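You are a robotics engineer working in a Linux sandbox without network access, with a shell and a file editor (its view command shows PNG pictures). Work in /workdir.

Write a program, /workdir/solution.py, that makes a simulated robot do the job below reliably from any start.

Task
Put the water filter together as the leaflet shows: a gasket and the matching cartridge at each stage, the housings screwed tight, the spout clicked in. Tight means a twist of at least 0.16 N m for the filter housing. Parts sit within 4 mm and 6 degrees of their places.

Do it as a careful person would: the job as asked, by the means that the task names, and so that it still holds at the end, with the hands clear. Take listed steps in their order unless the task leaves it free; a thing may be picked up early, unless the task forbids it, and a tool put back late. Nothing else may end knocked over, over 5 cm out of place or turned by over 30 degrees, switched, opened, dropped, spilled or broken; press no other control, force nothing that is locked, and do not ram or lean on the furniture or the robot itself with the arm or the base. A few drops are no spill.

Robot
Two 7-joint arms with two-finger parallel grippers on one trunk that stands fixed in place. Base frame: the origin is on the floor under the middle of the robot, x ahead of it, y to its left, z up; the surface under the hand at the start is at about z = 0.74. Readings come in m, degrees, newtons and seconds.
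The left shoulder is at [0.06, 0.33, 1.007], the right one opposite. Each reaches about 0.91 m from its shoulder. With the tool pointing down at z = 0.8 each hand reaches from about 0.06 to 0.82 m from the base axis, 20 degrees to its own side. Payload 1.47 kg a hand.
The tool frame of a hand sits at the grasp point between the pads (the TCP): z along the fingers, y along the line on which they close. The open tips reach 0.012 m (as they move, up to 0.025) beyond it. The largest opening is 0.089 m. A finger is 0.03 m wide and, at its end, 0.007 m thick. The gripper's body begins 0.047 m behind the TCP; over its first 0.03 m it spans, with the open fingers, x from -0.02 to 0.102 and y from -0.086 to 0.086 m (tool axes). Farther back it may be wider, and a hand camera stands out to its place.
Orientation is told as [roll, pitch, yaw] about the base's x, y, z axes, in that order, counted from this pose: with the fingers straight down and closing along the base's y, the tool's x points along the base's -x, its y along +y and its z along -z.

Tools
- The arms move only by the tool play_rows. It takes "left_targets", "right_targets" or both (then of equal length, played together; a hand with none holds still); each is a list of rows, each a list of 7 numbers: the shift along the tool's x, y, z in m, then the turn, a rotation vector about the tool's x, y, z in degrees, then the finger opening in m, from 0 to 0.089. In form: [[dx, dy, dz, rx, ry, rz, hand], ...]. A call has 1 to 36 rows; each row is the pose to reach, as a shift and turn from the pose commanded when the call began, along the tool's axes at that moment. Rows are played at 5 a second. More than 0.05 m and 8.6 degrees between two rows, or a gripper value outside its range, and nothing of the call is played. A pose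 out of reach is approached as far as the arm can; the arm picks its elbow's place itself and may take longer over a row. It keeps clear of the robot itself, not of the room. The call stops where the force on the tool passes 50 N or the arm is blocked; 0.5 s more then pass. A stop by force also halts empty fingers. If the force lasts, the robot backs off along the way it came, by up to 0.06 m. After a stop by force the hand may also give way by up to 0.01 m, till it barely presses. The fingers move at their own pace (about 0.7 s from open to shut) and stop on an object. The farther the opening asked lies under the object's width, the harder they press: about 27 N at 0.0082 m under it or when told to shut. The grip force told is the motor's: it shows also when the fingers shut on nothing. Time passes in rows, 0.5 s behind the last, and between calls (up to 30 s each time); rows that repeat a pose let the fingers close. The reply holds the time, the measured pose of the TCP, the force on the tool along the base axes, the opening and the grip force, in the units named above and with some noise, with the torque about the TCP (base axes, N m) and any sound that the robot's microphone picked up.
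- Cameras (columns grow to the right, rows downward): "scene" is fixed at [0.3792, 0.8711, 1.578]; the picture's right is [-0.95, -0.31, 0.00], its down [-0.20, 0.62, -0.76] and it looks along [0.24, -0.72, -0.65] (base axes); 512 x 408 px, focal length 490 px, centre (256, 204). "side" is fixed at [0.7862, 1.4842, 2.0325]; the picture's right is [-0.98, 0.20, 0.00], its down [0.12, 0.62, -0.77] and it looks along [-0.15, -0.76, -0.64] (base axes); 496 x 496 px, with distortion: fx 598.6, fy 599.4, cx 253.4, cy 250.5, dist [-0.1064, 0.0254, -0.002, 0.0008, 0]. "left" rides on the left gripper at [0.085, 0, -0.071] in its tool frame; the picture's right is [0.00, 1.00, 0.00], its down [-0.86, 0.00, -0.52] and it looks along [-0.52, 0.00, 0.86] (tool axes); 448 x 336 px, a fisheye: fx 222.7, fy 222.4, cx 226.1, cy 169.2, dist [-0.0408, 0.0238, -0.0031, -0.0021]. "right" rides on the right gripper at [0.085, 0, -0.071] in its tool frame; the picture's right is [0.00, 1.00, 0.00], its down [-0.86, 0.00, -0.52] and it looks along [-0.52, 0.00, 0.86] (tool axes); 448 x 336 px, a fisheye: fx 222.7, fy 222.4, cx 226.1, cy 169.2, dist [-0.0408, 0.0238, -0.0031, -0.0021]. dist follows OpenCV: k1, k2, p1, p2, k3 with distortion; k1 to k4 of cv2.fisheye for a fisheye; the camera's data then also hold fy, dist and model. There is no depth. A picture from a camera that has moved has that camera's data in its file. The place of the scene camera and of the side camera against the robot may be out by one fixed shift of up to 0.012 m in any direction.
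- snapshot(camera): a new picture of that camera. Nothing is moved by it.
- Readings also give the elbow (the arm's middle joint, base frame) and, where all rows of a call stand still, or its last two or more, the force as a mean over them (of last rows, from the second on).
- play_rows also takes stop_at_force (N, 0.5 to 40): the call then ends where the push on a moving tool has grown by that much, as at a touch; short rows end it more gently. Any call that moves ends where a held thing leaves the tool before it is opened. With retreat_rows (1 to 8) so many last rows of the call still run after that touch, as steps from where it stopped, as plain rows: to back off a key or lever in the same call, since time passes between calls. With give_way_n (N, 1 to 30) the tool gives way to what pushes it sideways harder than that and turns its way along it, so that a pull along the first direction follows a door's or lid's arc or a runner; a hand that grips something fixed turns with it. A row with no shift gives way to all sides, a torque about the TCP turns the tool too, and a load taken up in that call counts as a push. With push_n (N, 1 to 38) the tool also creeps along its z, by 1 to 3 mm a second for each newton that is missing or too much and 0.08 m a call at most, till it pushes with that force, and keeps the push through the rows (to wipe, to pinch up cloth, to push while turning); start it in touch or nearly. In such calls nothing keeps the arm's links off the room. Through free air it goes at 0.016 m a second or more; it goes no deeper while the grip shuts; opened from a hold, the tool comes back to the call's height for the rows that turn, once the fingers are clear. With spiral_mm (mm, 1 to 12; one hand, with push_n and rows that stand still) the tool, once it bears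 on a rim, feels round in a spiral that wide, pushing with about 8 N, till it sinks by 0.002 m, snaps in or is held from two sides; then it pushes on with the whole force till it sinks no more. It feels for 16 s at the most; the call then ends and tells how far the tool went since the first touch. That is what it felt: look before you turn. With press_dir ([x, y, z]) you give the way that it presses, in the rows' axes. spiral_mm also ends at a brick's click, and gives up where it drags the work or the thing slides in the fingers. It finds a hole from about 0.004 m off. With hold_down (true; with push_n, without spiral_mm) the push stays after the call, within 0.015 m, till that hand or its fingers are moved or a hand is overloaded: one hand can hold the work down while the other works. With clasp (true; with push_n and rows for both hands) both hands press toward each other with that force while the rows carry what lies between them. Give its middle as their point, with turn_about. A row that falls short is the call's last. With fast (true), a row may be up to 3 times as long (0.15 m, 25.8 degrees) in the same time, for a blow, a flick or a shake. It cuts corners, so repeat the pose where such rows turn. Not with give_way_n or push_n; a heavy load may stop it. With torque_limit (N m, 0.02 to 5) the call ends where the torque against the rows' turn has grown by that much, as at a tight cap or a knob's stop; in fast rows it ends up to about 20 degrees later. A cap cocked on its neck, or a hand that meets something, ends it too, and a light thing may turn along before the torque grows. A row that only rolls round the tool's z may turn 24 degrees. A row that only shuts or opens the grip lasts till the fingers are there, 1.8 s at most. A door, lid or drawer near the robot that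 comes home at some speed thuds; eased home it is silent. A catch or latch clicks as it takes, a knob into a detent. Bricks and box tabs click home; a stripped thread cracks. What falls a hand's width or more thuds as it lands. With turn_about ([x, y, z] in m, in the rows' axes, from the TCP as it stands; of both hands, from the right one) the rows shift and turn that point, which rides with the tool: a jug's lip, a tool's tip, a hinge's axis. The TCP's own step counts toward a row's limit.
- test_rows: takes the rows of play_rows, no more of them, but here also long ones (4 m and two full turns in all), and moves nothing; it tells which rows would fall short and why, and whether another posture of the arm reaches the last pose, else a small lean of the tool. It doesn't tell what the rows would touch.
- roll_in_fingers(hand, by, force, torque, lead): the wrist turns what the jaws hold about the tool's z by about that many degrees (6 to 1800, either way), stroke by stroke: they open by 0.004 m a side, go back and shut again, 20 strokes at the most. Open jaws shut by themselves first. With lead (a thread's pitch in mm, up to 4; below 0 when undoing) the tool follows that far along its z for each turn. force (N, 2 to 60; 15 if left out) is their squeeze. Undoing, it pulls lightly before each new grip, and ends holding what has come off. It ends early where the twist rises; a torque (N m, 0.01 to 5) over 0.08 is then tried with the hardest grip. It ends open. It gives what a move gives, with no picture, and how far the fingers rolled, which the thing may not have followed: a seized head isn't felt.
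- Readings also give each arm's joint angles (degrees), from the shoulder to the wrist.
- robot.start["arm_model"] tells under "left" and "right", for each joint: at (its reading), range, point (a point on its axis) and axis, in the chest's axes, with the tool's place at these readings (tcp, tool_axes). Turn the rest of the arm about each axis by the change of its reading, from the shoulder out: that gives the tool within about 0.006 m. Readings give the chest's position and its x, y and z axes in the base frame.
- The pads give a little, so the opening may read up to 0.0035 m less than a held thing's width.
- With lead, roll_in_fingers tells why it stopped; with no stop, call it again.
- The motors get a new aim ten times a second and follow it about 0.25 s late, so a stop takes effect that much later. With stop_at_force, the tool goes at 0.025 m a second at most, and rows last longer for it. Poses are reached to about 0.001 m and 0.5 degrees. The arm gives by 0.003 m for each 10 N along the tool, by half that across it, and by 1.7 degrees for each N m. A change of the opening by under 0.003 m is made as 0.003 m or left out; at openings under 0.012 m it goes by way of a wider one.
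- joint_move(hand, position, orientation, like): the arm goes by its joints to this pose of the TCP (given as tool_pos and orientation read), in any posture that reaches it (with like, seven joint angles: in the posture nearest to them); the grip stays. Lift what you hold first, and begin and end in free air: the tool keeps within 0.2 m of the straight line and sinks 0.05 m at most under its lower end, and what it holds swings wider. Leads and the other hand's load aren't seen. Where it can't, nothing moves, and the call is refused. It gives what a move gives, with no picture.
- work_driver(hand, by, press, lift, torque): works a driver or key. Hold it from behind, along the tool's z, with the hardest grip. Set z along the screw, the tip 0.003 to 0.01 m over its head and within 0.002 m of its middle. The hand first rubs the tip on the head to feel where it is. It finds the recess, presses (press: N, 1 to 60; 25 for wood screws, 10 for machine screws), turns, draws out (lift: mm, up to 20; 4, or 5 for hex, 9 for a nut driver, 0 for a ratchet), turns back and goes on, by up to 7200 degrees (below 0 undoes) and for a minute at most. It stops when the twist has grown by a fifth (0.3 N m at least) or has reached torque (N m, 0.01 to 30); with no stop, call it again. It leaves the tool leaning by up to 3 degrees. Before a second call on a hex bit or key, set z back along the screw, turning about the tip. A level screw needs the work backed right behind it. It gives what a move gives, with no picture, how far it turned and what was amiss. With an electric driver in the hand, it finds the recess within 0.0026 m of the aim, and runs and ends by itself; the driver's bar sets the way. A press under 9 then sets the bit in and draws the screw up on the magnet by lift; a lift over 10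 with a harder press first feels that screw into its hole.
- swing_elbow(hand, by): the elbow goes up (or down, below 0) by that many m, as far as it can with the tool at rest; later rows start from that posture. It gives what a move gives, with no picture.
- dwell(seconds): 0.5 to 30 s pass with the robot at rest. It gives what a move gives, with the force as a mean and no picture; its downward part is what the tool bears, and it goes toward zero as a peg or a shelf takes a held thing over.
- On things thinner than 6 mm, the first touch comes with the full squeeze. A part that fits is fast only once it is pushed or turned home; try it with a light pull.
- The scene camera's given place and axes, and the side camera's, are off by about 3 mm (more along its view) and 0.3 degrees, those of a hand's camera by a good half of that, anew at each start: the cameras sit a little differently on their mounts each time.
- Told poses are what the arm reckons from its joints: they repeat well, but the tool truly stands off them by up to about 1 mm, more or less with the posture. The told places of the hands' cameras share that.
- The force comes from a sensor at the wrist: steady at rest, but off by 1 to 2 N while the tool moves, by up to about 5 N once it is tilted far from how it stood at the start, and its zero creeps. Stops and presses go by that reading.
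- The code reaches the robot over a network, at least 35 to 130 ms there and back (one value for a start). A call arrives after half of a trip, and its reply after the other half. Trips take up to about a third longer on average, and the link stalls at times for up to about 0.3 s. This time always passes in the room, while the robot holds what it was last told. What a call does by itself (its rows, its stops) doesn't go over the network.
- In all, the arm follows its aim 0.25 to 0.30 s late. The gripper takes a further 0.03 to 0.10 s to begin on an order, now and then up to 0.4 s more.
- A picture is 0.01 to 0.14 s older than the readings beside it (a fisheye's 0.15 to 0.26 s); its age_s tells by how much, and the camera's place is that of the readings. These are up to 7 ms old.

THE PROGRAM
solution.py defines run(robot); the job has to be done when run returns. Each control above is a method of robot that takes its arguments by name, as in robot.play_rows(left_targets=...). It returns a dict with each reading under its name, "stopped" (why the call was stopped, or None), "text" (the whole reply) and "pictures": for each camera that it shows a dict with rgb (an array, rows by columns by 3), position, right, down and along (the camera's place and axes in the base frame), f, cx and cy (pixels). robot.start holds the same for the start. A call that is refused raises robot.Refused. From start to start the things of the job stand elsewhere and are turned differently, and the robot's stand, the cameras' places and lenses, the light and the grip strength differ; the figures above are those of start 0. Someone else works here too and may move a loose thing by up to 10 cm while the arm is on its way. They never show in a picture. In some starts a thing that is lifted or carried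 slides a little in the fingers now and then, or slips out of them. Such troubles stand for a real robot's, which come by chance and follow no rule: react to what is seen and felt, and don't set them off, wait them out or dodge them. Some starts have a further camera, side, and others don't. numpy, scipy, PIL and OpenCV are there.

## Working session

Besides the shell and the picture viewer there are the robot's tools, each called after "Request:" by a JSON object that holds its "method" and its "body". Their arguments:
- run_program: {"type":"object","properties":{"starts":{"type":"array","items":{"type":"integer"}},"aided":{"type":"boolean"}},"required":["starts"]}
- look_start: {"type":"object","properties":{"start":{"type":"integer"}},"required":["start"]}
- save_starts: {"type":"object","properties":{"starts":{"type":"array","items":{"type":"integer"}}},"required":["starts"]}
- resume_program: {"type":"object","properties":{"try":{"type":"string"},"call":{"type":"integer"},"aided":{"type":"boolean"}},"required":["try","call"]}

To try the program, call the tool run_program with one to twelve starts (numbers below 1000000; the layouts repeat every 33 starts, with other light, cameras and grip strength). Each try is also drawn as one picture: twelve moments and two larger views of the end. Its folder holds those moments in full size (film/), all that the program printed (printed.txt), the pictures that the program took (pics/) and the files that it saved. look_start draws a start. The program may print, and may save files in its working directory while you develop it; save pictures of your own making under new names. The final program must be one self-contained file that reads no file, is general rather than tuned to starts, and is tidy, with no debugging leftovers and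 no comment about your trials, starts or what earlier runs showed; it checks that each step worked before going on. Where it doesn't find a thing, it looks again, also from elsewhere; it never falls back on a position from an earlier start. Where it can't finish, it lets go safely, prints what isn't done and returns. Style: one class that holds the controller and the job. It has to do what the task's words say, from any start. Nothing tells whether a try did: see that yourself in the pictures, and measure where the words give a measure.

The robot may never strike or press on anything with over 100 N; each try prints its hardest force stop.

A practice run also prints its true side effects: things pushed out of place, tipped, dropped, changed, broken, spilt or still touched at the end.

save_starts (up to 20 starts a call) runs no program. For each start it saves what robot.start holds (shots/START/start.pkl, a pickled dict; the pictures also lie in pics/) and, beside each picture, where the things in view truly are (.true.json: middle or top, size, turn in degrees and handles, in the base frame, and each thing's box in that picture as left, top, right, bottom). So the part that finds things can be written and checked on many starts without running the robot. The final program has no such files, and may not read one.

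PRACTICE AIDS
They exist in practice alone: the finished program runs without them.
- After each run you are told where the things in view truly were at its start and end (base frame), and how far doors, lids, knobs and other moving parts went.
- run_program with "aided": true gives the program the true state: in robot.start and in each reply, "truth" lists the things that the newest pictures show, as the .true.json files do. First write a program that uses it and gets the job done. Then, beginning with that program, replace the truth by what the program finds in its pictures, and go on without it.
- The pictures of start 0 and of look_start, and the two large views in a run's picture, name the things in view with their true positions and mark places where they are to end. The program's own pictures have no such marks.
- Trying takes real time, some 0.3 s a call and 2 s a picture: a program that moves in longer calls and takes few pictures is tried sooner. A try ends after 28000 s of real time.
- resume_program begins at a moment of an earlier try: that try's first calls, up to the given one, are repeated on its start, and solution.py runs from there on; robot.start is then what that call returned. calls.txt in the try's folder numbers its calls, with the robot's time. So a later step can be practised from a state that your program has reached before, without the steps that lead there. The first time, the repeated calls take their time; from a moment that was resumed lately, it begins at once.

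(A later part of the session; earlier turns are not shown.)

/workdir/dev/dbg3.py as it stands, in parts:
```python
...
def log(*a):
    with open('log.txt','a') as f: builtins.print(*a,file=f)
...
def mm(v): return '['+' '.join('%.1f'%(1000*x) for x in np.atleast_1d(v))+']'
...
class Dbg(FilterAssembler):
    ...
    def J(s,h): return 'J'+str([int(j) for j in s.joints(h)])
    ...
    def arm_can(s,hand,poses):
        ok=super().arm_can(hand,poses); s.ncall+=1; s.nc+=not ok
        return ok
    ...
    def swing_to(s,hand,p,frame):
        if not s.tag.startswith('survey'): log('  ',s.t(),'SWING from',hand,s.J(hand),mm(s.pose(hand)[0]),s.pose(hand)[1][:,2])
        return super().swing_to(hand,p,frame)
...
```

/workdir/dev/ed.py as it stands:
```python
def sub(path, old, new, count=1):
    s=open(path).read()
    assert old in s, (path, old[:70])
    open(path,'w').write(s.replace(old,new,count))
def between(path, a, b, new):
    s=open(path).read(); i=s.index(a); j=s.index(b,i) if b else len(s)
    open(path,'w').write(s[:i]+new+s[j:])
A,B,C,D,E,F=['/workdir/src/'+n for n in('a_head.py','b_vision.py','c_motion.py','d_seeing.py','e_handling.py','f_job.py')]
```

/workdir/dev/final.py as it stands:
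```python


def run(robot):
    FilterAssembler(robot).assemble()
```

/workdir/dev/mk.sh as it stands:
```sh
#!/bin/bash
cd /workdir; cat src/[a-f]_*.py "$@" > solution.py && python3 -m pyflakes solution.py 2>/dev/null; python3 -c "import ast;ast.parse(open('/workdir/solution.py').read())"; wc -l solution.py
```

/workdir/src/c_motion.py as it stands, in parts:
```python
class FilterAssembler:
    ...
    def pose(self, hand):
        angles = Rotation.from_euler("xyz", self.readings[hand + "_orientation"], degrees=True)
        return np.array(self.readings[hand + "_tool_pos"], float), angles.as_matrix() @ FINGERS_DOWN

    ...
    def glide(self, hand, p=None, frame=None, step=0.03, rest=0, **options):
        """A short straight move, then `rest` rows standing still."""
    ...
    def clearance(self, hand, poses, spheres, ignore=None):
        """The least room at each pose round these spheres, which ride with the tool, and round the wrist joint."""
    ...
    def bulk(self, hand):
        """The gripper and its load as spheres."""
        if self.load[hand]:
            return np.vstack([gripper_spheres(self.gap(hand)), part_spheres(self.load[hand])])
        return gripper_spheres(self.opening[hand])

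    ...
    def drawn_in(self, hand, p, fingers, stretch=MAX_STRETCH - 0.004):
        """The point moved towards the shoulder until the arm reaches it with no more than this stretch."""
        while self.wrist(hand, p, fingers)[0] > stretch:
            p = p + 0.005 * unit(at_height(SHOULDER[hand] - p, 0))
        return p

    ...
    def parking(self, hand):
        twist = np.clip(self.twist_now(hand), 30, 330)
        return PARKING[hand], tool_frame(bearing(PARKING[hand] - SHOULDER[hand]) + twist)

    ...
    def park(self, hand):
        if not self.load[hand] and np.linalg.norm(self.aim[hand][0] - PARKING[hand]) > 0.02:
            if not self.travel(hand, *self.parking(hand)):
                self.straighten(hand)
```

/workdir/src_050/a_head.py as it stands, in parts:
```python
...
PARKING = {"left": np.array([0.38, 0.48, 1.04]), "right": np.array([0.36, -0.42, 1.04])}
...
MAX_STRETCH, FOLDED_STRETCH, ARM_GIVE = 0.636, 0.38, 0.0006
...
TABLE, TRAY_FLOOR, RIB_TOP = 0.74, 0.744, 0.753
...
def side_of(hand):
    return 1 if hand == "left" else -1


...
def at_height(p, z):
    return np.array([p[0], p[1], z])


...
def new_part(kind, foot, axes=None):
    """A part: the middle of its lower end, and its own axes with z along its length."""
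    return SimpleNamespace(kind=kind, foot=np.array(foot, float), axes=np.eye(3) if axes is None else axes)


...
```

Request:
{"method": "resume_program", "body": {"try": "051_start325", "call": 333, "aided": true}}

```text
start 325: the program ran to its end; ended at 545 s after 43 calls; force stops 0; side effects: none; picture: runs/055_start325/film.png
truly, at the start (base frame, m): rubber gasket middle [0.67, 0.42, 0.755], turned -93.0 degrees; sediment cartridge middle [0.73, 0.345, 0.791], turned -156.0 degrees; rubber gasket middle [0.665, 0.332, 0.755], turned -93.0 degrees; carbon cartridge middle [0.726, 0.264, 0.791], turned 142.0 degrees; rubber gasket middle [0.661, 0.244, 0.755], turned -93.0 degrees; mineral cartridge middle [0.754, 0.415, 0.791], turned -93.0 degrees; filter housing middle [0.722, -0.262, 0.773], turned -176.0 degrees; filter housing middle [0.748, -0.355, 0.804], turned -80.0 degrees; filter housing middle [0.74, -0.447, 0.773], turned 174.0 degrees; gooseneck spout middle [0.632, -0.331, 0.837], turned -80.0 degrees
truly, at the end (base frame, m): rubber gasket middle [0.645, 0.106, 0.775], turned -135.0 degrees; sediment cartridge middle [0.644, 0.106, 0.835], turned 176.0 degrees; rubber gasket middle [0.644, 0.019, 0.775], turned -150.0 degrees; carbon cartridge middle [0.644, 0.018, 0.835], turned 119.0 degrees; rubber gasket middle [0.644, -0.07, 0.775], turned -15.0 degrees; mineral cartridge middle [0.645, -0.07, 0.835], turned -136.0 degrees; filter housing middle [0.526, 0.0, 0.8], turned -165.0 degrees; filter housing middle [0.644, 0.106, 0.838], turned -38.0 degrees; filter housing middle [0.74, -0.447, 0.773], turned 174.0 degrees; gooseneck spout middle [0.632, -0.331, 0.837], turned -80.0 degrees; filter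 base middle [0.644, -0.012, 0.772], turned -90.0 degrees; parts tray middle [0.707, 0.33, 0.746], turned -93.0 degrees; parts tray middle [0.719, -0.36, 0.759], turned -80.0 degrees
```

```bash
cd /workdir; cat runs/055_start325/log.txt
```

```text
0.05 -60 0.28 every row is in reach
0.05 -90 0.26 every row is in reach
0.05 -110 0.25 (row 10: the arm would meet the robot's body; short by 0.004 m and 0.0 degrees; another po
0.05 -135 0.25 (row 10: the arm would meet the robot's body; short by 0.027 m and 0.0 degrees; another po
0.05 180 0.28 (row 6: the arm would meet the robot's body; short by 0.003 m and 0.0 degrees; another pos
0.05 135 0.31 (row 8: the arm would meet the robot's body; short by 0.005 m and 0.0 degrees; another pos
0.05 90 0.34 (row 10: the arm would meet the robot's body; short by 0.019 m and 0.0 degrees; another po
0.1 -60 0.27 every row is in reach
0.1 -90 0.23 every row is in reach
0.1 -110 0.21 (row 11: the arm would meet the robot's body; short by 0.019 m and 0.0 degrees; another po
0.1 -135 0.20 (row 5: the arm would meet the robot's body; short by 0.005 m and 0.0 degrees; another pos
0.1 180 0.26 (row 4: the arm would meet the robot's body; short by 0.015 m and 0.0 degrees; another pos
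0.1 135 0.33 (row 4: the arm would meet the robot's body; short by 0.003 m and 0.0 degrees; another pos
0.1 90 0.39 (row 10: the arm would meet the robot's body; short by 0.007 m and 0.0 degrees; another po
0.15 -60 0.27 every row is in reach
0.15 -90 0.20 every row is in reach
0.15 -110 0.16 every row is in reach
0.15 -135 0.16 (row 4: the arm would meet the robot's body; short by 0.018 m and 0.0 degrees; another pos
0.15 180 0.25 (row 2: the arm would meet the robot's body; short by 0.019 m and 0.0 degrees; another pos
0.15 135 0.36 (row 3: the arm would meet the robot's body; short by 0.009 m and 0.0 degrees; another pos
0.15 90 0.43 (row 11: the arm would meet the robot's body; short by 0.007 m and 0.0 degrees; another po
0.2 -60 0.28 every row is in reach
0.2 -90 0.18 every row is in reach
0.2 -110 0.12 (row 8: the arm would meet the robot's body; short by 0.023 m and 0.0 degrees; another pos
0.2 -135 0.12 (row 3: the arm would meet the robot's body; short by 0.017 m and 0.0 degrees; no clear po
0.2 180 0.25 (row 2: the arm would meet the robot's body; short by 0.015 m and 0.0 degrees; another pos
0.2 135 0.39 (row 2: the arm would meet the robot's body; short by 0.023 m and 0.0 degrees; another pos
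0.2 90 0.48 every row is in reach
0.3 -60 0.32 every row is in reach
0.3 -90 0.18 (row 8: joint 2, 6 at its end (1 is at the shoulder); short by 0.022 m and 0.0 degrees; an
0.3 -110 0.08 (row 5: the arm would meet the robot's body; short by 0.011 m and 0.0 degrees; no clear po
0.3 -135 0.13 (row 2: the arm would meet the robot's body; short by 0.017 m and 0.0 degrees; no clear po
0.3 180 0.30 (row 1: the arm would meet the robot's body; short by 0.025 m and 0.0 degrees; another pos
0.3 135 0.46 (row 2: the arm would meet the robot's body; short by 0.028 m and 0.0 degrees; another pos
0.3 90 0.57 (row 6: the arm would meet the robot's body; short by 0.012 m and 0.0 degrees; another pos
dip 20 0.1 every row is in reach
dip 20 0.2 every row is in reach
dip 40 0.1 (row 19: joint 1 at its end (1 is at the shoulder); short by 0.009 m and 1.0 degrees; anot
dip 40 0.2 every row is in reach
dip 60 0.1 (row 17: the arm can't take that pose from this posture; short by 0.017 m and 4.0 degrees;
dip 60 0.2 every row is in reach
dip 88 0.1 (row 15: the arm can't take that pose from this posture; short by 0.016 m and 6.0 degrees;
dip 88 0.2 every row is in reach
```

```bash
cd /workdir/dev && python3 - <<'E'
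from ed import *
between(C,"    def straighten(self, hand):","    def park(self, hand):",'''    def way_up(self, hand, aside):
        """The poses of a step to the hand's own side, and from there up into free air."""
        p, frame = self.aim[hand]
        out = p + [0, side_of(hand) * aside, 0]
        top = self.drawn_in(hand, at_height(out, PARKING[hand][2]), frame[:, 2])
        return [(place, frame) for a, b in ((p, out), (out, top))
                for place in np.linspace(a, b, 2 + int(np.linalg.norm(b - a) / 0.03))[1:]]

    def straighten(self, hand):
        """Brings the arm into its usual posture. It is folded first, since a stretched one would swing wide.

        A low elbow can meet the trunk as the hand rises, and then a step aside makes room for it.
        """
        p, frame = self.aim[hand]
        ways = (self.way_up(hand, aside) for aside in (0, 0.06, 0.12, 0.18) if p[2] < 0.98)
        free = (way for way in ways if self.clearance(hand, way, self.bulk(hand)).min() > 0 and self.arm_can(hand, way))
        way = next(free, self.way_up(hand, 0))
        self.follow(hand, way)
        self.glide(hand, self.drawn_in(hand, way[-1][0], frame[:, 2], FOLDED_STRETCH), rest=1)
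        self.swing_to(hand, *self.parking(hand))

''')
E
cd /workdir; cat > dev/_j.py <<'E'
class X(Dbg):
    def follow(s,h,*a,**k):
        r=super().follow(h,*a,**k); log(s.J(h),mm(s.pose(h)[0]),s.pose(h)[1][:,2],s.readings['right_elbow'],s.readings['right_wrist_force'],s.heard); return r
def run(robot):
    s=X(robot); h='right'; s.opening[h]=0.075; s.loose=[new_part('housing',[0.5255,0,TABLE])]
    s.straighten(h); log(s.heard)
E
dev/mk.sh dev/dbg3.py dev/_j.py
```

```text
1728 solution.py
```

Request:
{"method": "resume_program", "body": {"try": "051_start325", "call": 333, "aided": true}}

```text
start 325: the program ran to its end; ended at 550 s after 5 calls; force stops 0; side effects: none; picture: runs/056_start325/film.png
truly, at the start (base frame, m): rubber gasket middle [0.67, 0.42, 0.755], turned -93.0 degrees; sediment cartridge middle [0.73, 0.345, 0.791], turned -156.0 degrees; rubber gasket middle [0.665, 0.332, 0.755], turned -93.0 degrees; carbon cartridge middle [0.726, 0.264, 0.791], turned 142.0 degrees; rubber gasket middle [0.661, 0.244, 0.755], turned -93.0 degrees; mineral cartridge middle [0.754, 0.415, 0.791], turned -93.0 degrees; filter housing middle [0.722, -0.262, 0.773], turned -176.0 degrees; filter housing middle [0.748, -0.355, 0.804], turned -80.0 degrees; filter housing middle [0.74, -0.447, 0.773], turned 174.0 degrees; gooseneck spout middle [0.632, -0.331, 0.837], turned -80.0 degrees
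truly, at the end (base frame, m): rubber gasket middle [0.645, 0.106, 0.775], turned -135.0 degrees; sediment cartridge middle [0.644, 0.106, 0.835], turned 176.0 degrees; rubber gasket middle [0.644, 0.019, 0.775], turned -150.0 degrees; carbon cartridge middle [0.644, 0.018, 0.835], turned 119.0 degrees; rubber gasket middle [0.644, -0.07, 0.775], turned -15.0 degrees; mineral cartridge middle [0.645, -0.07, 0.835], turned -136.0 degrees; filter housing middle [0.526, 0.0, 0.8], turned -165.0 degrees; filter housing middle [0.644, 0.106, 0.838], turned -38.0 degrees; filter housing middle [0.74, -0.447, 0.773], turned 174.0 degrees; gooseneck spout middle [0.632, -0.331, 0.837], turned -80.0 degrees
```

```bash
cd /workdir; cat runs/056_start325/log.txt; awk '/fit_spout/{p=1} p' runs/051_start323/log.txt | cut -c1-170
```

```text
J[128, 57, -88, 163, 15, -53, 51] [465.7 -76.0 1039.6] [ 1.   0.3 -0. ] [-0.052, -0.102, 1.1631] [0.0, 1.2, 1.0] 
J[128, 57, -88, 163, 15, -53, 51] [465.7 -75.9 1039.6] [ 1.   0.3 -0. ] [-0.0519, -0.1019, 1.162] [-0.1, 1.3, 0.8] 
   546/4 SWING from right J[128, 57, -88, 163, 15, -53, 51] [465.7 -75.9 1039.6] [ 1.   0.3 -0. ]
   550/5 STRAIGHTEN right J[123, 99, -48, 138, 58, -42, 64] J[-16, -32, 0, 134, 0, 78, 0]

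843/421 fit_spout() cpu 36
     v71 spout OK 1 ev 0.99 0.63 0.50 sc 0.88 [673.1 -343.0 836.7] err [1.2 -0.0 -1.3] tilt 2.0/2 yaw 0.0/0.0
     v72 spout OK 1 ev 0.99 0.59 0.50 sc 0.84 [674.1 -343.9 836.7] err [2.2 -1.2 -1.4] tilt 2.4/2 yaw 0.7/0.0
   857/434 grip right spout lean 2 twist 181 gap 0.0089 28.5 miss [-0.3 -0.3 0.9] Fz 0.4
     v73 base OK 1 ev 0.33 0.94 0.90 sc 1.39 [644.5 -10.0 740.0] err [0.5 -0.0 0.0] tilt 0.0/0 yaw -2.6/-3.0
       fit_load v75 1 1 score 0.78 err [2.0 -0.2 -0.5] tilt 1.3/1 yaw -1.8/-2.0
       fit_load v75 5 5 score 0.79 err [2.0 -0.2 -0.4] tilt 1.3/1 yaw -1.8/-2.0
     in hand change True [-2.2 -1.6 -0.0] [ 0.3 -1.2  0. ]
   886/454 lower to [775.0] got [637.3 -151.2 789.3] F [-0.4, -0.4, 0.6] gap 0.0089 28.1 lean 1 twist 160
   894/460 lower to [781.0] got [638.6 -142.6 780.7] F [0.3, -0.8, 0.0] gap 0.0089 27.3 lean 1 twist 159
   896/461 lower to [769.0] got [639.0 -142.2 774.4] F [0.7, -0.7, 0.9] gap 0.0089 27.8 lean 1 twist 159
   898/462 play_rows ['heard: snap']
     v76 spout OK 1 ev 0.94 0.63 0.51 sc 0.88 [638.1 -143.5 867.0] err [1.1 0.8 0.0] tilt 0.1/0 yaw -2.6/-1.0
903/466 clear_hands(<bound method Dbg.set_down of <<run_path>.Dbg object at 0x7f5cb6b1d550>>,) cpu 38
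!! The water filter is put together.
906/468 real 1084
```

```bash
cd /workdir; dev/mk.sh dev/final.py; python3 dev/lint.py; cp -r src src_057; cp solution.py final_057.py; dev/mk.sh dev/dbg3.py
```

```text
1649 solution.py
unused run
no such set() unused set()
long lines 0
1722 solution.py
```

Request:
{"method": "run_program", "body": {"starts": [335,336,337,338,339,340,341,342,343,344,345,358]}}

```text
start 335: the program ran to its end; ended at 941 s after 504 calls; force stops 0; side effects: none; picture: runs/057_start335/film.png
truly, at the start (base frame, m): rubber gasket middle [0.663, 0.404, 0.755], turned -90.0 degrees; sediment cartridge middle [0.736, 0.312, 0.791], turned -135.0 degrees; rubber gasket middle [0.663, 0.316, 0.755], turned -90.0 degrees; carbon cartridge middle [0.725, 0.206, 0.791], turned -81.0 degrees; rubber gasket middle [0.663, 0.228, 0.755], turned -90.0 degrees; mineral cartridge middle [0.752, 0.38, 0.791], turned 39.0 degrees; filter housing middle [0.795, -0.295, 0.804], turned -37.0 degrees; filter housing middle [0.757, -0.376, 0.804], turned -107.0 degrees; filter housing middle [0.708, -0.434, 0.773], turned -15.0 degrees; gooseneck spout middle [0.655, -0.296, 0.837], turned -107.0 degrees; parts tray middle [0.705, 0.316, 0.746], turned -90.0 degrees; filter base middle [0.645, -0.012, 0.772], turned -90.0 degrees
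truly, at the end (base frame, m): rubber gasket middle [0.645, 0.105, 0.775], turned -90.0 degrees; sediment cartridge middle [0.646, 0.105, 0.835], turned -150.0 degrees; rubber gasket middle [0.644, 0.018, 0.775], turned -151.0 degrees; carbon cartridge middle [0.645, 0.017, 0.835], turned -96.0 degrees; rubber gasket middle [0.643, -0.07, 0.775], turned -16.0 degrees; mineral cartridge middle [0.644, -0.071, 0.835], turned -8.0 degrees; filter housing middle [0.645, 0.105, 0.838], turned 3.0 degrees; filter housing middle [0.644, 0.017, 0.838], turned -68.0 degrees; filter housing middle [0.643, -0.071, 0.838], turned 143.0 degrees; gooseneck spout middle [0.614, -0.147, 0.867], turned -89.0 degrees
Trouble: the left arm was stopped: stopped in row 2 (left hand): the held thing left the tool; the commanded pose is now the measured one.
The water filter is put together.

start 336: the program ran to its end; ended at 842 s after 438 calls; force stops 0; side effects: none; picture: runs/057_start336/film.png
truly, at the start (base frame, m): rubber gasket middle [0.688, 0.406, 0.755], turned -92.0 degrees; sediment cartridge middle [0.769, 0.315, 0.791], turned -92.0 degrees; rubber gasket middle [0.685, 0.318, 0.755], turned -92.0 degrees; carbon cartridge middle [0.766, 0.227, 0.791], turned -92.0 degrees; rubber gasket middle [0.682, 0.23, 0.755], turned -92.0 degrees; mineral cartridge middle [0.772, 0.403, 0.791], turned -92.0 degrees; filter housing middle [0.76, -0.265, 0.804], turned -96.0 degrees; filter housing middle [0.769, -0.361, 0.804], turned -74.0 degrees; filter housing middle [0.743, -0.44, 0.804], turned -96.0 degrees; gooseneck spout middle [0.646, -0.298, 0.837], turned -95.0 degrees; filter base middle [0.645, -0.012, 0.772], turned -90.0 degrees
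truly, at the end (base frame, m): rubber gasket middle [0.647, 0.106, 0.775], turned -91.0 degrees; sediment cartridge middle [0.647, 0.107, 0.835], turned -121.0 degrees; rubber gasket middle [0.644, 0.019, 0.775], turned -91.0 degrees; carbon cartridge middle [0.645, 0.018, 0.835], turned -92.0 degrees; rubber gasket middle [0.642, -0.069, 0.775], turned -106.0 degrees; mineral cartridge middle [0.642, -0.07, 0.835], turned -136.0 degrees; filter housing middle [0.646, 0.107, 0.838], turned -70.0 degrees; filter housing middle [0.644, 0.019, 0.838], turned -48.0 degrees; filter housing middle [0.642, -0.069, 0.838], turned -54.0 degrees; gooseneck spout middle [0.612, -0.145, 0.867], turned -90.0 degrees
The water filter is put together.

start 337: the program ran to its end; ended at 833 s after 439 calls; force stops 0; side effects: none; picture: runs/057_start337/film.png
truly, at the start (base frame, m): rubber gasket middle [0.665, 0.413, 0.755], turned -94.0 degrees; sediment cartridge middle [0.743, 0.319, 0.791], turned -94.0 degrees; rubber gasket middle [0.659, 0.325, 0.755], turned -94.0 degrees; carbon cartridge middle [0.76, 0.254, 0.791], turned 135.0 degrees; rubber gasket middle [0.653, 0.238, 0.755], turned -94.0 degrees; mineral cartridge middle [0.73, 0.395, 0.791], turned -126.0 degrees; filter housing middle [0.754, -0.256, 0.804], turned -67.0 degrees; filter housing middle [0.75, -0.355, 0.804], turned -79.0 degrees; filter housing middle [0.789, -0.451, 0.804], turned 117.0 degrees; gooseneck spout middle [0.634, -0.332, 0.837], turned -79.0 degrees
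truly, at the end (base frame, m): rubber gasket middle [0.645, 0.106, 0.775], turned -135.0 degrees; sediment cartridge middle [0.645, 0.106, 0.835], turned -105.0 degrees; rubber gasket middle [0.645, 0.018, 0.775], turned -91.0 degrees; carbon cartridge middle [0.645, 0.018, 0.835], turned 110.0 degrees; rubber gasket middle [0.644, -0.069, 0.775], turned -105.0 degrees; mineral cartridge middle [0.645, -0.07, 0.835], turned -166.0 degrees; filter housing middle [0.646, 0.106, 0.838], turned -41.0 degrees; filter housing middle [0.645, 0.018, 0.838], turned -55.0 degrees; filter housing middle [0.644, -0.07, 0.838], turned 158.0 degrees; gooseneck spout middle [0.616, -0.146, 0.867], turned -89.0 degrees
The water filter is put together.

start 338: the program ran to its end; ended at 857 s after 465 calls; force stops 0; side effects: none; picture: runs/057_start338/film.png
truly, at the start (base frame, m): rubber gasket middle [0.692, 0.515, 0.755], turned -99.0 degrees; sediment cartridge middle [0.755, 0.39, 0.791], turned -148.0 degrees; rubber gasket middle [0.678, 0.429, 0.755], turned -99.0 degrees; carbon cartridge middle [0.746, 0.328, 0.791], turned -99.0 degrees; rubber gasket middle [0.663, 0.342, 0.755], turned -99.0 degrees; mineral cartridge middle [0.775, 0.502, 0.791], turned -99.0 degrees; filter housing middle [0.75, -0.16, 0.804], turned -94.0 degrees; filter housing middle [0.744, -0.248, 0.804], turned -94.0 degrees; filter housing middle [0.737, -0.336, 0.804], turned -94.0 degrees; gooseneck spout middle [0.637, -0.196, 0.837], turned -94.0 degrees; filter base middle [0.645, 0.088, 0.772], turned -90.0 degrees; parts tray middle [0.714, -0.246, 0.759], turned -94.0 degrees
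truly, at the end (base frame, m): rubber gasket middle [0.647, 0.208, 0.775], turned -137.0 degrees; sediment cartridge middle [0.647, 0.207, 0.835], turned -167.0 degrees; rubber gasket middle [0.645, 0.119, 0.775], turned -136.0 degrees; carbon cartridge middle [0.645, 0.119, 0.835], turned -121.0 degrees; rubber gasket middle [0.643, 0.032, 0.775], turned -151.0 degrees; mineral cartridge middle [0.644, 0.031, 0.835], turned -151.0 degrees; filter housing middle [0.647, 0.207, 0.838], turned -39.0 degrees; filter housing middle [0.645, 0.119, 0.838], turned -99.0 degrees; filter housing middle [0.643, 0.031, 0.838], turned -53.0 degrees; gooseneck spout middle [0.613, -0.045, 0.867], turned -90.0 degrees
The water filter is put together.

start 339: the program ran to its end; ended at 1109 s after 948 calls; force stops 0; side effects: purifier cell2 on the floor; picture: runs/057_start339/film.png
truly, at the start (base frame, m): rubber gasket middle [0.688, 0.461, 0.755], turned -92.0 degrees; sediment cartridge middle [0.769, 0.371, 0.791], turned -92.0 degrees; rubber gasket middle [0.685, 0.373, 0.755], turned -92.0 degrees; carbon cartridge middle [0.764, 0.307, 0.791], turned -67.0 degrees; rubber gasket middle [0.683, 0.285, 0.755], turned -92.0 degrees; mineral cartridge middle [0.772, 0.459, 0.791], turned -92.0 degrees; filter housing middle [0.735, -0.203, 0.804], turned -90.0 degrees; filter housing middle [0.714, -0.29, 0.773], turned -170.0 degrees; filter housing middle [0.735, -0.379, 0.804], turned -90.0 degrees; gooseneck spout middle [0.625, -0.247, 0.837], turned -90.0 degrees
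truly, at the end (base frame, m): rubber gasket middle [0.645, 0.156, 0.775], turned -135.0 degrees; sediment cartridge middle [0.769, 0.371, 0.791], turned -92.0 degrees; rubber gasket middle [0.645, 0.068, 0.775], turned -90.0 degrees; carbon cartridge middle [0.765, 0.307, 0.791], turned -67.0 degrees; rubber gasket middle [0.645, -0.02, 0.775], turned -90.0 degrees; mineral cartridge middle [0.194, 0.518, 0.018], turned 49.0 degrees; filter housing middle [0.735, -0.203, 0.804], turned -90.0 degrees; filter housing middle [0.714, -0.29, 0.773], turned -170.0 degrees; filter housing middle [0.735, -0.379, 0.804], turned -90.0 degrees; gooseneck spout middle [0.625, -0.247, 0.837], turned -90.0 degrees
Trouble: the mineral slipped out of the fingers.
Trouble: no mineral is to be found.
Trouble: no mineral is to be found.
Trouble: no mineral is to be found.
Trouble: no mineral is to be found.
Trouble: no mineral is to be found.
Trouble: no mineral is to be found.
Trouble: no mineral is to be found.
Trouble: no mineral is to be found.
Trouble: no mineral is to be found.
Not done: seat the right cartridge, seat the middle cartridge, seat the left cartridge, put on the left housing, tighten the left housing, put on the middle housing, tighten the middle housing, put on the right housing, tighten the right housing, click the spout in.

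start 340: the program ran to its end; ended at 874 s after 445 calls; force stops 0; side effects: none; picture: runs/057_start340/film.png
truly, at the start (base frame, m): rubber gasket middle [0.668, 0.416, 0.755], turned -94.0 degrees; sediment cartridge middle [0.732, 0.337, 0.791], turned 84.0 degrees; rubber gasket middle [0.663, 0.328, 0.755], turned -94.0 degrees; carbon cartridge middle [0.741, 0.235, 0.791], turned -94.0 degrees; rubber gasket middle [0.657, 0.24, 0.755], turned -94.0 degrees; mineral cartridge middle [0.752, 0.41, 0.791], turned -94.0 degrees; filter housing middle [0.759, -0.252, 0.804], turned -97.0 degrees; filter housing middle [0.757, -0.349, 0.804], turned 82.0 degrees; filter housing middle [0.739, -0.427, 0.804], turned -97.0 degrees; gooseneck spout middle [0.645, -0.282, 0.837], turned -97.0 degrees
truly, at the end (base frame, m): rubber gasket middle [0.644, 0.104, 0.775], turned -135.0 degrees; sediment cartridge middle [0.644, 0.104, 0.835], turned 75.0 degrees; rubber gasket middle [0.643, 0.017, 0.775], turned -91.0 degrees; carbon cartridge middle [0.644, 0.017, 0.835], turned -120.0 degrees; rubber gasket middle [0.642, -0.071, 0.775], turned -106.0 degrees; mineral cartridge middle [0.642, -0.071, 0.835], turned -147.0 degrees; filter housing middle [0.645, 0.105, 0.838], turned -68.0 degrees; filter housing middle [0.643, 0.017, 0.838], turned 96.0 degrees; filter housing middle [0.642, -0.071, 0.838], turned -54.0 degrees; gooseneck spout middle [0.613, -0.147, 0.867], turned -90.0 degrees
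The water filter is put together.

start 341: the program ran to its end; ended at 830 s after 440 calls; force stops 0; side effects: none; picture: runs/057_start341/film.png
truly, at the start (base frame, m): rubber gasket middle [0.675, 0.489, 0.755], turned -97.0 degrees; sediment cartridge middle [0.759, 0.408, 0.791], turned 28.0 degrees; rubber gasket middle [0.665, 0.402, 0.755], turned -97.0 degrees; carbon cartridge middle [0.755, 0.333, 0.791], turned 86.0 degrees; rubber gasket middle [0.654, 0.314, 0.755], turned -97.0 degrees; mineral cartridge middle [0.765, 0.504, 0.791], turned 76.0 degrees; filter housing middle [0.766, -0.231, 0.804], turned -100.0 degrees; filter housing middle [0.752, -0.318, 0.804], turned -100.0 degrees; filter housing middle [0.665, -0.395, 0.804], turned -132.0 degrees; gooseneck spout middle [0.65, -0.256, 0.837], turned -100.0 degrees; filter base middle [0.645, 0.038, 0.772], turned -90.0 degrees; parts tray middle [0.722, -0.313, 0.759], turned -100.0 degrees
truly, at the end (base frame, m): rubber gasket middle [0.648, 0.156, 0.775], turned -137.0 degrees; sediment cartridge middle [0.648, 0.155, 0.835], turned 2.0 degrees; rubber gasket middle [0.644, 0.067, 0.775], turned -137.0 degrees; carbon cartridge middle [0.645, 0.067, 0.835], turned 61.0 degrees; rubber gasket middle [0.64, -0.02, 0.775], turned -92.0 degrees; mineral cartridge middle [0.641, -0.021, 0.835], turned 22.0 degrees; filter housing middle [0.648, 0.155, 0.838], turned -81.0 degrees; filter housing middle [0.644, 0.067, 0.838], turned -25.0 degrees; filter housing middle [0.641, -0.021, 0.838], turned 145.0 degrees; gooseneck spout middle [0.609, -0.096, 0.867], turned -91.0 degrees; parts tray middle [0.706, 0.397, 0.746], turned -97.0 degrees
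The water filter is put together.

start 342: the program ran to its end; ended at 2139 s after 1195 calls; force stops 0; side effects: none; picture: runs/057_start342/film.png
truly, at the start (base frame, m): rubber gasket middle [0.67, 0.37, 0.755], turned -92.0 degrees; sediment cartridge middle [0.732, 0.303, 0.791], turned 145.0 degrees; rubber gasket middle [0.667, 0.282, 0.755], turned -92.0 degrees; carbon cartridge middle [0.751, 0.214, 0.791], turned 136.0 degrees; rubber gasket middle [0.663, 0.195, 0.755], turned -92.0 degrees; mineral cartridge middle [0.764, 0.383, 0.791], turned -87.0 degrees; filter housing middle [0.745, -0.293, 0.804], turned -179.0 degrees; filter housing middle [0.735, -0.391, 0.804], turned -90.0 degrees; filter housing middle [0.735, -0.479, 0.804], turned -90.0 degrees; gooseneck spout middle [0.625, -0.347, 0.837], turned -90.0 degrees
truly, at the end (base frame, m): rubber gasket middle [0.646, 0.056, 0.775], turned -91.0 degrees; sediment cartridge middle [0.646, 0.057, 0.835], turned 117.0 degrees; rubber gasket middle [0.644, -0.032, 0.775], turned -91.0 degrees; carbon cartridge middle [0.645, -0.032, 0.835], turned 124.0 degrees; rubber gasket middle [0.643, -0.119, 0.775], turned -106.0 degrees; mineral cartridge middle [0.643, -0.12, 0.835], turned -130.0 degrees; filter housing middle [0.647, 0.056, 0.838], turned -82.0 degrees; filter housing middle [0.645, -0.032, 0.838], turned -98.0 degrees; filter housing middle [0.643, -0.12, 0.838], turned -80.0 degrees; gooseneck spout middle [0.619, -0.345, 0.849], turned -92.0 degrees
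Trouble: the spout slipped out of the fingers.
Trouble: no spout is to be found.
Trouble: no spout is to be found.
Trouble: no spout is to be found.
Trouble: no spout is to be found.
Trouble: no spout is to be found.
Trouble: no spout is to be found.
Trouble: no spout is to be found.
Trouble: no spout is to be found.
Trouble: no spout is to be found.
Not done: click the spout in.

start 343: the program ran to its end; ended at 975 s after 532 calls; force stops 0; side effects: none; picture: runs/057_start343/film.png
truly, at the start (base frame, m): rubber gasket middle [0.663, 0.404, 0.755], turned -90.0 degrees; sediment cartridge middle [0.734, 0.283, 0.791], turned -45.0 degrees; rubber gasket middle [0.663, 0.316, 0.755], turned -90.0 degrees; carbon cartridge middle [0.747, 0.228, 0.791], turned -90.0 degrees; rubber gasket middle [0.663, 0.228, 0.755], turned -90.0 degrees; mineral cartridge middle [0.747, 0.404, 0.791], turned -90.0 degrees; filter housing middle [0.726, -0.231, 0.773], turned -173.0 degrees; filter housing middle [0.738, -0.33, 0.804], turned -91.0 degrees; filter housing middle [0.692, -0.432, 0.773], turned 175.0 degrees; gooseneck spout middle [0.628, -0.284, 0.837], turned -91.0 degrees; parts tray middle [0.705, 0.316, 0.746], turned -90.0 degrees; filter base middle [0.645, -0.012, 0.772], turned -90.0 degrees
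truly, at the end (base frame, m): rubber gasket middle [0.645, 0.105, 0.775], turned -137.0 degrees; sediment cartridge middle [0.646, 0.105, 0.835], turned -61.0 degrees; rubber gasket middle [0.643, 0.017, 0.775], turned -121.0 degrees; carbon cartridge middle [0.644, 0.017, 0.835], turned -106.0 degrees; rubber gasket middle [0.642, -0.071, 0.775], turned -106.0 degrees; mineral cartridge middle [0.642, -0.071, 0.835], turned -136.0 degrees; filter housing middle [0.644, 0.017, 0.838], turned -144.0 degrees; filter housing middle [0.646, 0.105, 0.838], turned -53.0 degrees; filter housing middle [0.642, -0.071, 0.838], turned -130.0 degrees; gooseneck spout middle [0.612, -0.146, 0.867], turned -91.0 degrees
Trouble: the housing is not where it was.
The water filter is put together.

start 344: the program ran to its end; ended at 873 s after 456 calls; force stops 0; side effects: none; picture: runs/057_start344/film.png
truly, at the start (base frame, m): rubber gasket middle [0.667, 0.399, 0.755], turned -90.0 degrees; sediment cartridge middle [0.735, 0.311, 0.791], turned -172.0 degrees; rubber gasket middle [0.667, 0.311, 0.755], turned -90.0 degrees; carbon cartridge middle [0.75, 0.222, 0.791], turned -90.0 degrees; rubber gasket middle [0.666, 0.223, 0.755], turned -90.0 degrees; mineral cartridge middle [0.751, 0.398, 0.791], turned -90.0 degrees; filter housing middle [0.747, -0.231, 0.804], turned -124.0 degrees; filter housing middle [0.756, -0.334, 0.804], turned -85.0 degrees; filter housing middle [0.764, -0.421, 0.804], turned -85.0 degrees; gooseneck spout middle [0.642, -0.3, 0.837], turned -85.0 degrees
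truly, at the end (base frame, m): rubber gasket middle [0.649, 0.107, 0.775], turned -93.0 degrees; sediment cartridge middle [0.65, 0.107, 0.835], turned 170.0 degrees; rubber gasket middle [0.644, 0.019, 0.775], turned -92.0 degrees; carbon cartridge middle [0.645, 0.02, 0.835], turned -107.0 degrees; rubber gasket middle [0.64, -0.068, 0.775], turned -107.0 degrees; mineral cartridge middle [0.641, -0.069, 0.835], turned -138.0 degrees; filter housing middle [0.65, 0.107, 0.838], turned -97.0 degrees; filter housing middle [0.645, 0.019, 0.838], turned 5.0 degrees; filter housing middle [0.64, -0.069, 0.838], turned -38.0 degrees; gooseneck spout middle [0.608, -0.144, 0.867], turned -91.0 degrees
The water filter is put together.

start 345: the program ran to its end; ended at 937 s after 527 calls; force stops 0; side effects: none; picture: runs/057_start345/film.png
truly, at the start (base frame, m): rubber gasket middle [0.637, 0.498, 0.755], turned -74.0 degrees; sediment cartridge middle [0.71, 0.464, 0.791], turned 10.0 degrees; rubber gasket middle [0.661, 0.414, 0.755], turned -74.0 degrees; carbon cartridge middle [0.743, 0.398, 0.791], turned 12.0 degrees; rubber gasket middle [0.686, 0.329, 0.755], turned -74.0 degrees; mineral cartridge middle [0.726, 0.551, 0.791], turned 61.0 degrees; filter housing middle [0.754, -0.163, 0.804], turned -92.0 degrees; filter housing middle [0.751, -0.251, 0.804], turned -92.0 degrees; filter housing middle [0.747, -0.339, 0.804], turned -92.0 degrees; gooseneck spout middle [0.642, -0.202, 0.837], turned -92.0 degrees; filter base middle [0.645, 0.088, 0.772], turned -90.0 degrees; tall freezer door middle [0.599, -0.799, 0.744], turned to 0.0 degrees (shut 0.0, open 112.0)
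truly, at the end (base frame, m): rubber gasket middle [0.647, 0.206, 0.775], turned -136.0 degrees; sediment cartridge middle [0.646, 0.206, 0.835], turned -21.0 degrees; rubber gasket middle [0.644, 0.118, 0.775], turned -106.0 degrees; carbon cartridge middle [0.644, 0.119, 0.835], turned -18.0 degrees; rubber gasket middle [0.642, 0.031, 0.775], turned -106.0 degrees; mineral cartridge middle [0.642, 0.031, 0.835], turned 14.0 degrees; filter housing middle [0.647, 0.207, 0.838], turned -39.0 degrees; filter housing middle [0.644, 0.119, 0.838], turned -99.0 degrees; filter housing middle [0.642, 0.031, 0.838], turned -54.0 degrees; gooseneck spout middle [0.612, -0.045, 0.867], turned -90.0 degrees; parts tray middle [0.702, 0.425, 0.746], turned -74.0 degrees
truly, parts that move: tall freezer door turns from 0 (shut) to 112 (open) degrees: 0 at the start, 0 to 0 on the way, 0 at the end
Trouble: the gasket slipped out of the fingers.
The water filter is put together.

start 358: the program ran to its end; ended at 920 s after 504 calls; force stops 0; side effects: none; picture: runs/057_start358/film.png
truly, at the start (base frame, m): rubber gasket middle [0.67, 0.42, 0.755], turned -93.0 degrees; sediment cartridge middle [0.73, 0.345, 0.791], turned -156.0 degrees; rubber gasket middle [0.665, 0.332, 0.755], turned -93.0 degrees; carbon cartridge middle [0.726, 0.264, 0.791], turned 142.0 degrees; rubber gasket middle [0.661, 0.244, 0.755], turned -93.0 degrees; mineral cartridge middle [0.754, 0.415, 0.791], turned -93.0 degrees; filter housing middle [0.722, -0.262, 0.773], turned -176.0 degrees; filter housing middle [0.748, -0.355, 0.804], turned -80.0 degrees; filter housing middle [0.74, -0.447, 0.773], turned 174.0 degrees; gooseneck spout middle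 [0.632, -0.331, 0.837], turned -80.0 degrees; filter base middle [0.645, -0.012, 0.772], turned -90.0 degrees
truly, at the end (base frame, m): rubber gasket middle [0.646, 0.108, 0.775], turned -136.0 degrees; sediment cartridge middle [0.646, 0.106, 0.835], turned 176.0 degrees; rubber gasket middle [0.645, 0.02, 0.775], turned -151.0 degrees; carbon cartridge middle [0.645, 0.018, 0.835], turned 118.0 degrees; rubber gasket middle [0.644, -0.07, 0.775], turned -16.0 degrees; mineral cartridge middle [0.643, -0.07, 0.835], turned -136.0 degrees; filter housing middle [0.645, 0.019, 0.838], turned -144.0 degrees; filter housing middle [0.646, 0.107, 0.838], turned -40.0 degrees; filter housing middle [0.644, -0.069, 0.838], turned -160.0 degrees; gooseneck spout middle [0.614, -0.145, 0.867], turned -90.0 degrees
The water filter is put together.
```

```bash
cd /workdir; awk '/fit_spout/{p=1} p' runs/057_start342/log.txt | head -60 | cut -c1-190; echo ------; awk '/fit_cartridge/{p=1} p' runs/057_start339/log.txt | head -24 | cut -c1-190; sed -n 150,200p runs/057_start339/calls.txt | awk '{printf "%s:%s:%s ", $1,$2,substr($4,1,4)}'
```

```text
770/397 fit_spout() cpu 26
     v67 spout OK 1 ev 0.99 0.64 0.56 sc 0.92 [655.4 -347.3 836.3] tilt 2.0
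     v68 spout OK 1 ev 0.99 0.61 0.45 sc 0.83 [657.1 -347.5 836.3] tilt 2.2
   783/410 grip right spout lean 2 twist 181 gap 0.009 27.9 miss [0.0 -0.5 -0.4] Fz -0.5
   785/411 play_rows STOP stopped in row 7 (right hand): the held thing left the tool; the commanded pose is now the measured one
!! Trouble: the spout slipped out of the fingers.
     v71 base OK 1 ev 0.31 0.92 0.91 sc 1.38 [643.8 -63.0 740.0] tilt 0.0
     v71 spout NO 2 ev 0.94 0.25 -0.06 sc 0.22 [641.4 -196.4 865.4] tilt 1.0
   803/421 scan (-0.35, (15, 55, 95), 0.34, 0.7) {}
     v74 tray OK 3 ev 0.99 0.85 0.90 sc 1.31 [704.1 -390.3 740.0] tilt 0.0
     v74 spout NO 3 ev 0.99 0.44 0.19 sc 0.53 [649.5 -346.6 836.5] tilt 1.5
     v74 spout NO 3 ev 0.99 0.38 0.19 sc 0.47 [632.5 -348.3 845.9] tilt 17.1
     v74 spout NO 3 ev 0.91 0.25 0.15 sc 0.33 [706.8 -231.2 795.0] tilt 82.7
     v74 spout NO 3 ev 0.99 0.43 0.17 sc 0.51 [800.3 -216.7 797.0] tilt 80.3
     v74 spout NO 3 ev 0.99 0.40 0.16 sc 0.47 [577.9 -604.0 796.8] tilt 83.7
     v74 spout NO 3 ev 0.99 0.31 0.08 sc 0.35 [824.8 -222.8 763.6] tilt 108.8
     v74 spout NO 3 ev 0.99 0.35 0.15 sc 0.42 [578.4 -580.9 794.3] tilt 87.9
     v74 spout NO 3 ev 0.93 0.38 0.06 sc 0.41 [618.4 -579.6 797.7] tilt 84.9
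     v74 spout NO 3 ev 0.99 0.27 0.20 sc 0.37 [538.5 -606.9 760.3] tilt 97.7
     v74 spout NO 3 ev 0.78 0.26 0.15 sc 0.33 [607.1 -224.5 764.0] tilt 103.7
     v74 spout NO 3 ev 0.99 0.35 0.15 sc 0.43 [577.8 -589.5 795.6] tilt 87.0
     v74 spout NO 3 ev 0.99 0.36 0.15 sc 0.44 [580.5 -590.3 797.6] tilt 97.6
     v74 spout NO 3 ev 0.99 0.35 0.17 sc 0.43 [533.5 -454.9 767.4] tilt 106.0
   818/431 scan (0, (15, 55, 95), 0.34, 0.7) {}
   834/440 scan (0.35, (15, 55, 95), 0.34, 0.7) {}
     v80 tray OK 3 ev 0.99 0.87 0.89 sc 1.32 [708.6 280.1 740.0] tilt 0.0
     v80 spout NO 3 ev 0.99 0.42 0.20 sc 0.52 [815.0 96.7 798.9] tilt 83.7
     v80 spout NO 3 ev 0.99 0.38 0.16 sc 0.46 [811.7 92.5 801.7] tilt 88.0
   852/451 scan (-0.35, (0, 35, 75, 120), 0.3, 0.63) {}
   871/459 SWING from right J[74, -63, -52, 127, -49, 92, -144] [430.5 -387.3 1040.2] [ 0.1 -0.  -1. ]
   874/460 STRAIGHTEN right J[100, -57, -80, 106, -60, 82, -150] J[-2, -33, -10, 134, -6, 78, -144]
     v84 tray OK 4 ev 0.94 0.79 0.85 sc 1.21 [704.5 -390.8 740.0] tilt 0.0
     v84 spout NO 4 ev 0.99 0.36 0.20 sc 0.46 [651.4 -346.0 836.5] tilt 1.7
     v84 spout NO 4 ev 0.99 0.37 0.15 sc 0.44 [633.9 -346.4 848.6] tilt 17.9
     v84 spout NO 4 ev 0.96 0.39 0.26 sc 0.52 [827.6 -221.7 764.3] tilt 106.3
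     v84 spout NO 4 ev 0.86 0.38 0.21 sc 0.48 [791.5 -219.4 795.0] tilt 87.8
     v84 spout NO 4 ev 0.99 0.32 0.18 sc 0.41 [571.8 -600.4 801.0] tilt 88.7
     v84 spout NO 4 ev 0.99 0.29 0.17 sc 0.37 [573.4 -593.9 796.9] tilt 80.2
     v84 spout NO 4 ev 0.93 0.38 0.13 sc 0.44 [795.2 -231.2 791.5] tilt 77.4
     v84 spout NO 4 ev 0.99 0.36 0.16 sc 0.44 [562.8 -593.0 797.9] tilt 86.1
     v84 spout NO 4 ev 0.99 0.33 0.12 sc 0.39 [447.7 -219.7 800.4] tilt 85.1
     v84 spout NO 4 ev 0.99 0.34 0.17 sc 0.43 [564.4 -600.9 799.7] tilt 88.8
     v84 spout NO 4 ev 0.94 0.37 0.23 sc 0.48 [794.7 -224.3 792.8] tilt 78.0
     v84 spout NO 4 ev 0.99 0.34 0.23 sc 0.46 [791.4 -218.0 795.9] tilt 78.1
     v84 spout NO 4 ev 0.99 0.29 0.19 sc 0.38 [559.2 -589.8 797.9] tilt 90.3
     v84 spout NO 4 ev 0.99 0.28 0.20 sc 0.38 [573.4 -602.8 794.0] tilt 75.1
   880/469 scan (0, (0, 35, 75, 120), 0.3, 0.63) {}
   899/481 scan (0.35, (0, 35, 75, 120), 0.3, 0.63) {}
     v92 tray OK 4 ev 0.99 0.77 0.80 sc 1.18 [708.0 279.5 740.0] tilt 0.0
     v92 spout NO 4 ev 0.93 0.28 0.26 sc 0.41 [810.6 99.6 792.7] tilt 83.6
     v92 spout NO 4 ev 0.98 0.35 0.29 sc 0.50 [796.2 93.0 803.9] tilt 82.6
     v92 spout NO 4 ev 0.99 0.31 0.27 sc 0.44 [805.3 98.5 796.9] tilt 78.1
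     v92 spout NO 4 ev 0.99 0.26 0.13 sc 0.33 [806.2 116.0 797.4] tilt 84.1
     v92 spout NO 4 ev 0.99 0.26 0.11 sc 0.31 [813.2 200.1 797.7] tilt 79.0
     v92 spout NO 4 ev 0.99 0.27 0.12 sc 0.33 [809.1 167.8 797.4] tilt 79.0
!! Trouble: no spout is to be found.
     v95 base OK 1 ev 0.31 0.92 0.92 sc 1.38 [643.8 -63.2 740.0] tilt 0.0
     v95 spout NO 2 ev 0.93 0.26 0.08 sc 0.30 [641.8 -197.1 873.9] tilt 0.6
   948/506 scan (-0.35, (0, 35, 75, 120), 0.3, 0.63) {}
     v99 tray OK 4 ev 0.96 0.85 0.88 sc 1.29 [704.5 -390.8 740.0] tilt 0.0
------
219/154 fit_cartridge(2,) cpu 17
     v34 mineral OK 1 ev 0.99 0.91 0.89 sc 1.35 [771.1 459.0 791.5] tilt 0.0
     v35 mineral OK 1 ev 0.99 0.91 0.89 sc 1.36 [768.3 459.2 791.5] tilt 0.0
   231/165 grip left mineral lean 10 twist 331 gap 0.0376 27.4 miss [-0.1 0.6 0.2] Fz 0.4
   236/168 play_rows ['heard: thud']
   236/168 play_rows STOP stopped in row 18 (left hand): the held thing left the tool; the commanded pose is now the measured one
   238/169 dwell ['heard: thud']
!! Trouble: the mineral slipped out of the fingers.
     v38 base OK 1 ev 0.98 0.98 0.98 sc 1.47 [645.3 38.9 740.0] tilt 0.0
     v38 mineral NO 2 ev 0.99 0.29 0.00 sc 0.29 [646.6 -19.2 835.8] tilt 8.5
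   248/179 scan (0.35, (15, 55, 95), 0.34, 0.7) {}
     v41 tray OK 3 ev 0.99 0.90 0.86 sc 1.33 [726.0 371.4 740.0] tilt 0.0
     v41 sediment OK 3 ev 0.99 0.96 0.72 sc 1.32 [767.9 370.6 791.5] tilt 0.0
     v41 carbon OK 3 ev 0.99 0.86 0.59 sc 1.16 [763.1 307.2 791.5] tilt 0.0
   267/192 scan (0, (15, 55, 95), 0.34, 0.7) {}
   275/201 scan (-0.35, (15, 55, 95), 0.34, 0.7) {}
     v47 tray OK 3 ev 0.84 0.92 0.91 sc 1.37 [705.4 -289.5 740.0] tilt 0.0
     v47 housing OK 3 ev 0.99 0.85 0.57 sc 1.13 [736.1 -378.7 804.5] tilt 0.0
     v47 housing OK 3 ev 0.93 0.72 0.57 sc 1.01 [735.4 -201.6 804.5] tilt 0.0
     v47 housing OK 3 ev 0.99 0.70 0.40 sc 0.89 [714.7 -288.7 774.1] tilt 89.8
     v47 spout OK 3 ev 0.99 0.62 0.29 sc 0.76 [653.3 -245.6 836.9] tilt 1.8
   285/212 scan (0.35, (0, 35, 75, 120), 0.3, 0.63) {}
   298/220 SWING from left J[75, -60, -52, 127, -48, 90, -143] [433.9 370.7 1040.3] [ 0.1  0.  -1. ]
   300/221 STRAIGHTEN left J[101, -55, -80, 107, -58, 80, -148] J[-11, -25, -11, 128, -5, 76, -145]
150:213.1:play 151:215.7:play 152:217.3:play 153:219.1:play 154:219.2:snap 155:220.5:test 156:222.9:play 157:222.9:snap 158:223.0:test 159:224.2:play 160:224.3:snap 161:224.3:test 162:225.8:play 163:227.0:play 164:229.4:play 165:231.4:play 166:232.6:play 167:232.7:test 168:236.8:play 169:238.3:dwel 170:240.6:play 171:240.6:test 172:242.6:play 173:242.7:test 174:246.1:play 175:246.1:snap 176:246.2:test 177:248.6:play 178:248.7:snap 179:248.8:snap 180:248.9:test 181:251.9:play 182:252.0:test 183:256.7:play 184:261.3:play 185:262.7:play 186:262.7:snap 187:262.8:test 188:264.8:play 189:264.9:snap 190:265.0:test 191:267.0:play 192:267.0:snap 193:267.9:test 194:270.9:play 195:271.0:snap 196:271.1:test 197:273.1:play 198:273.1:snap 199:273.2:test 200:275.2:play 
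```

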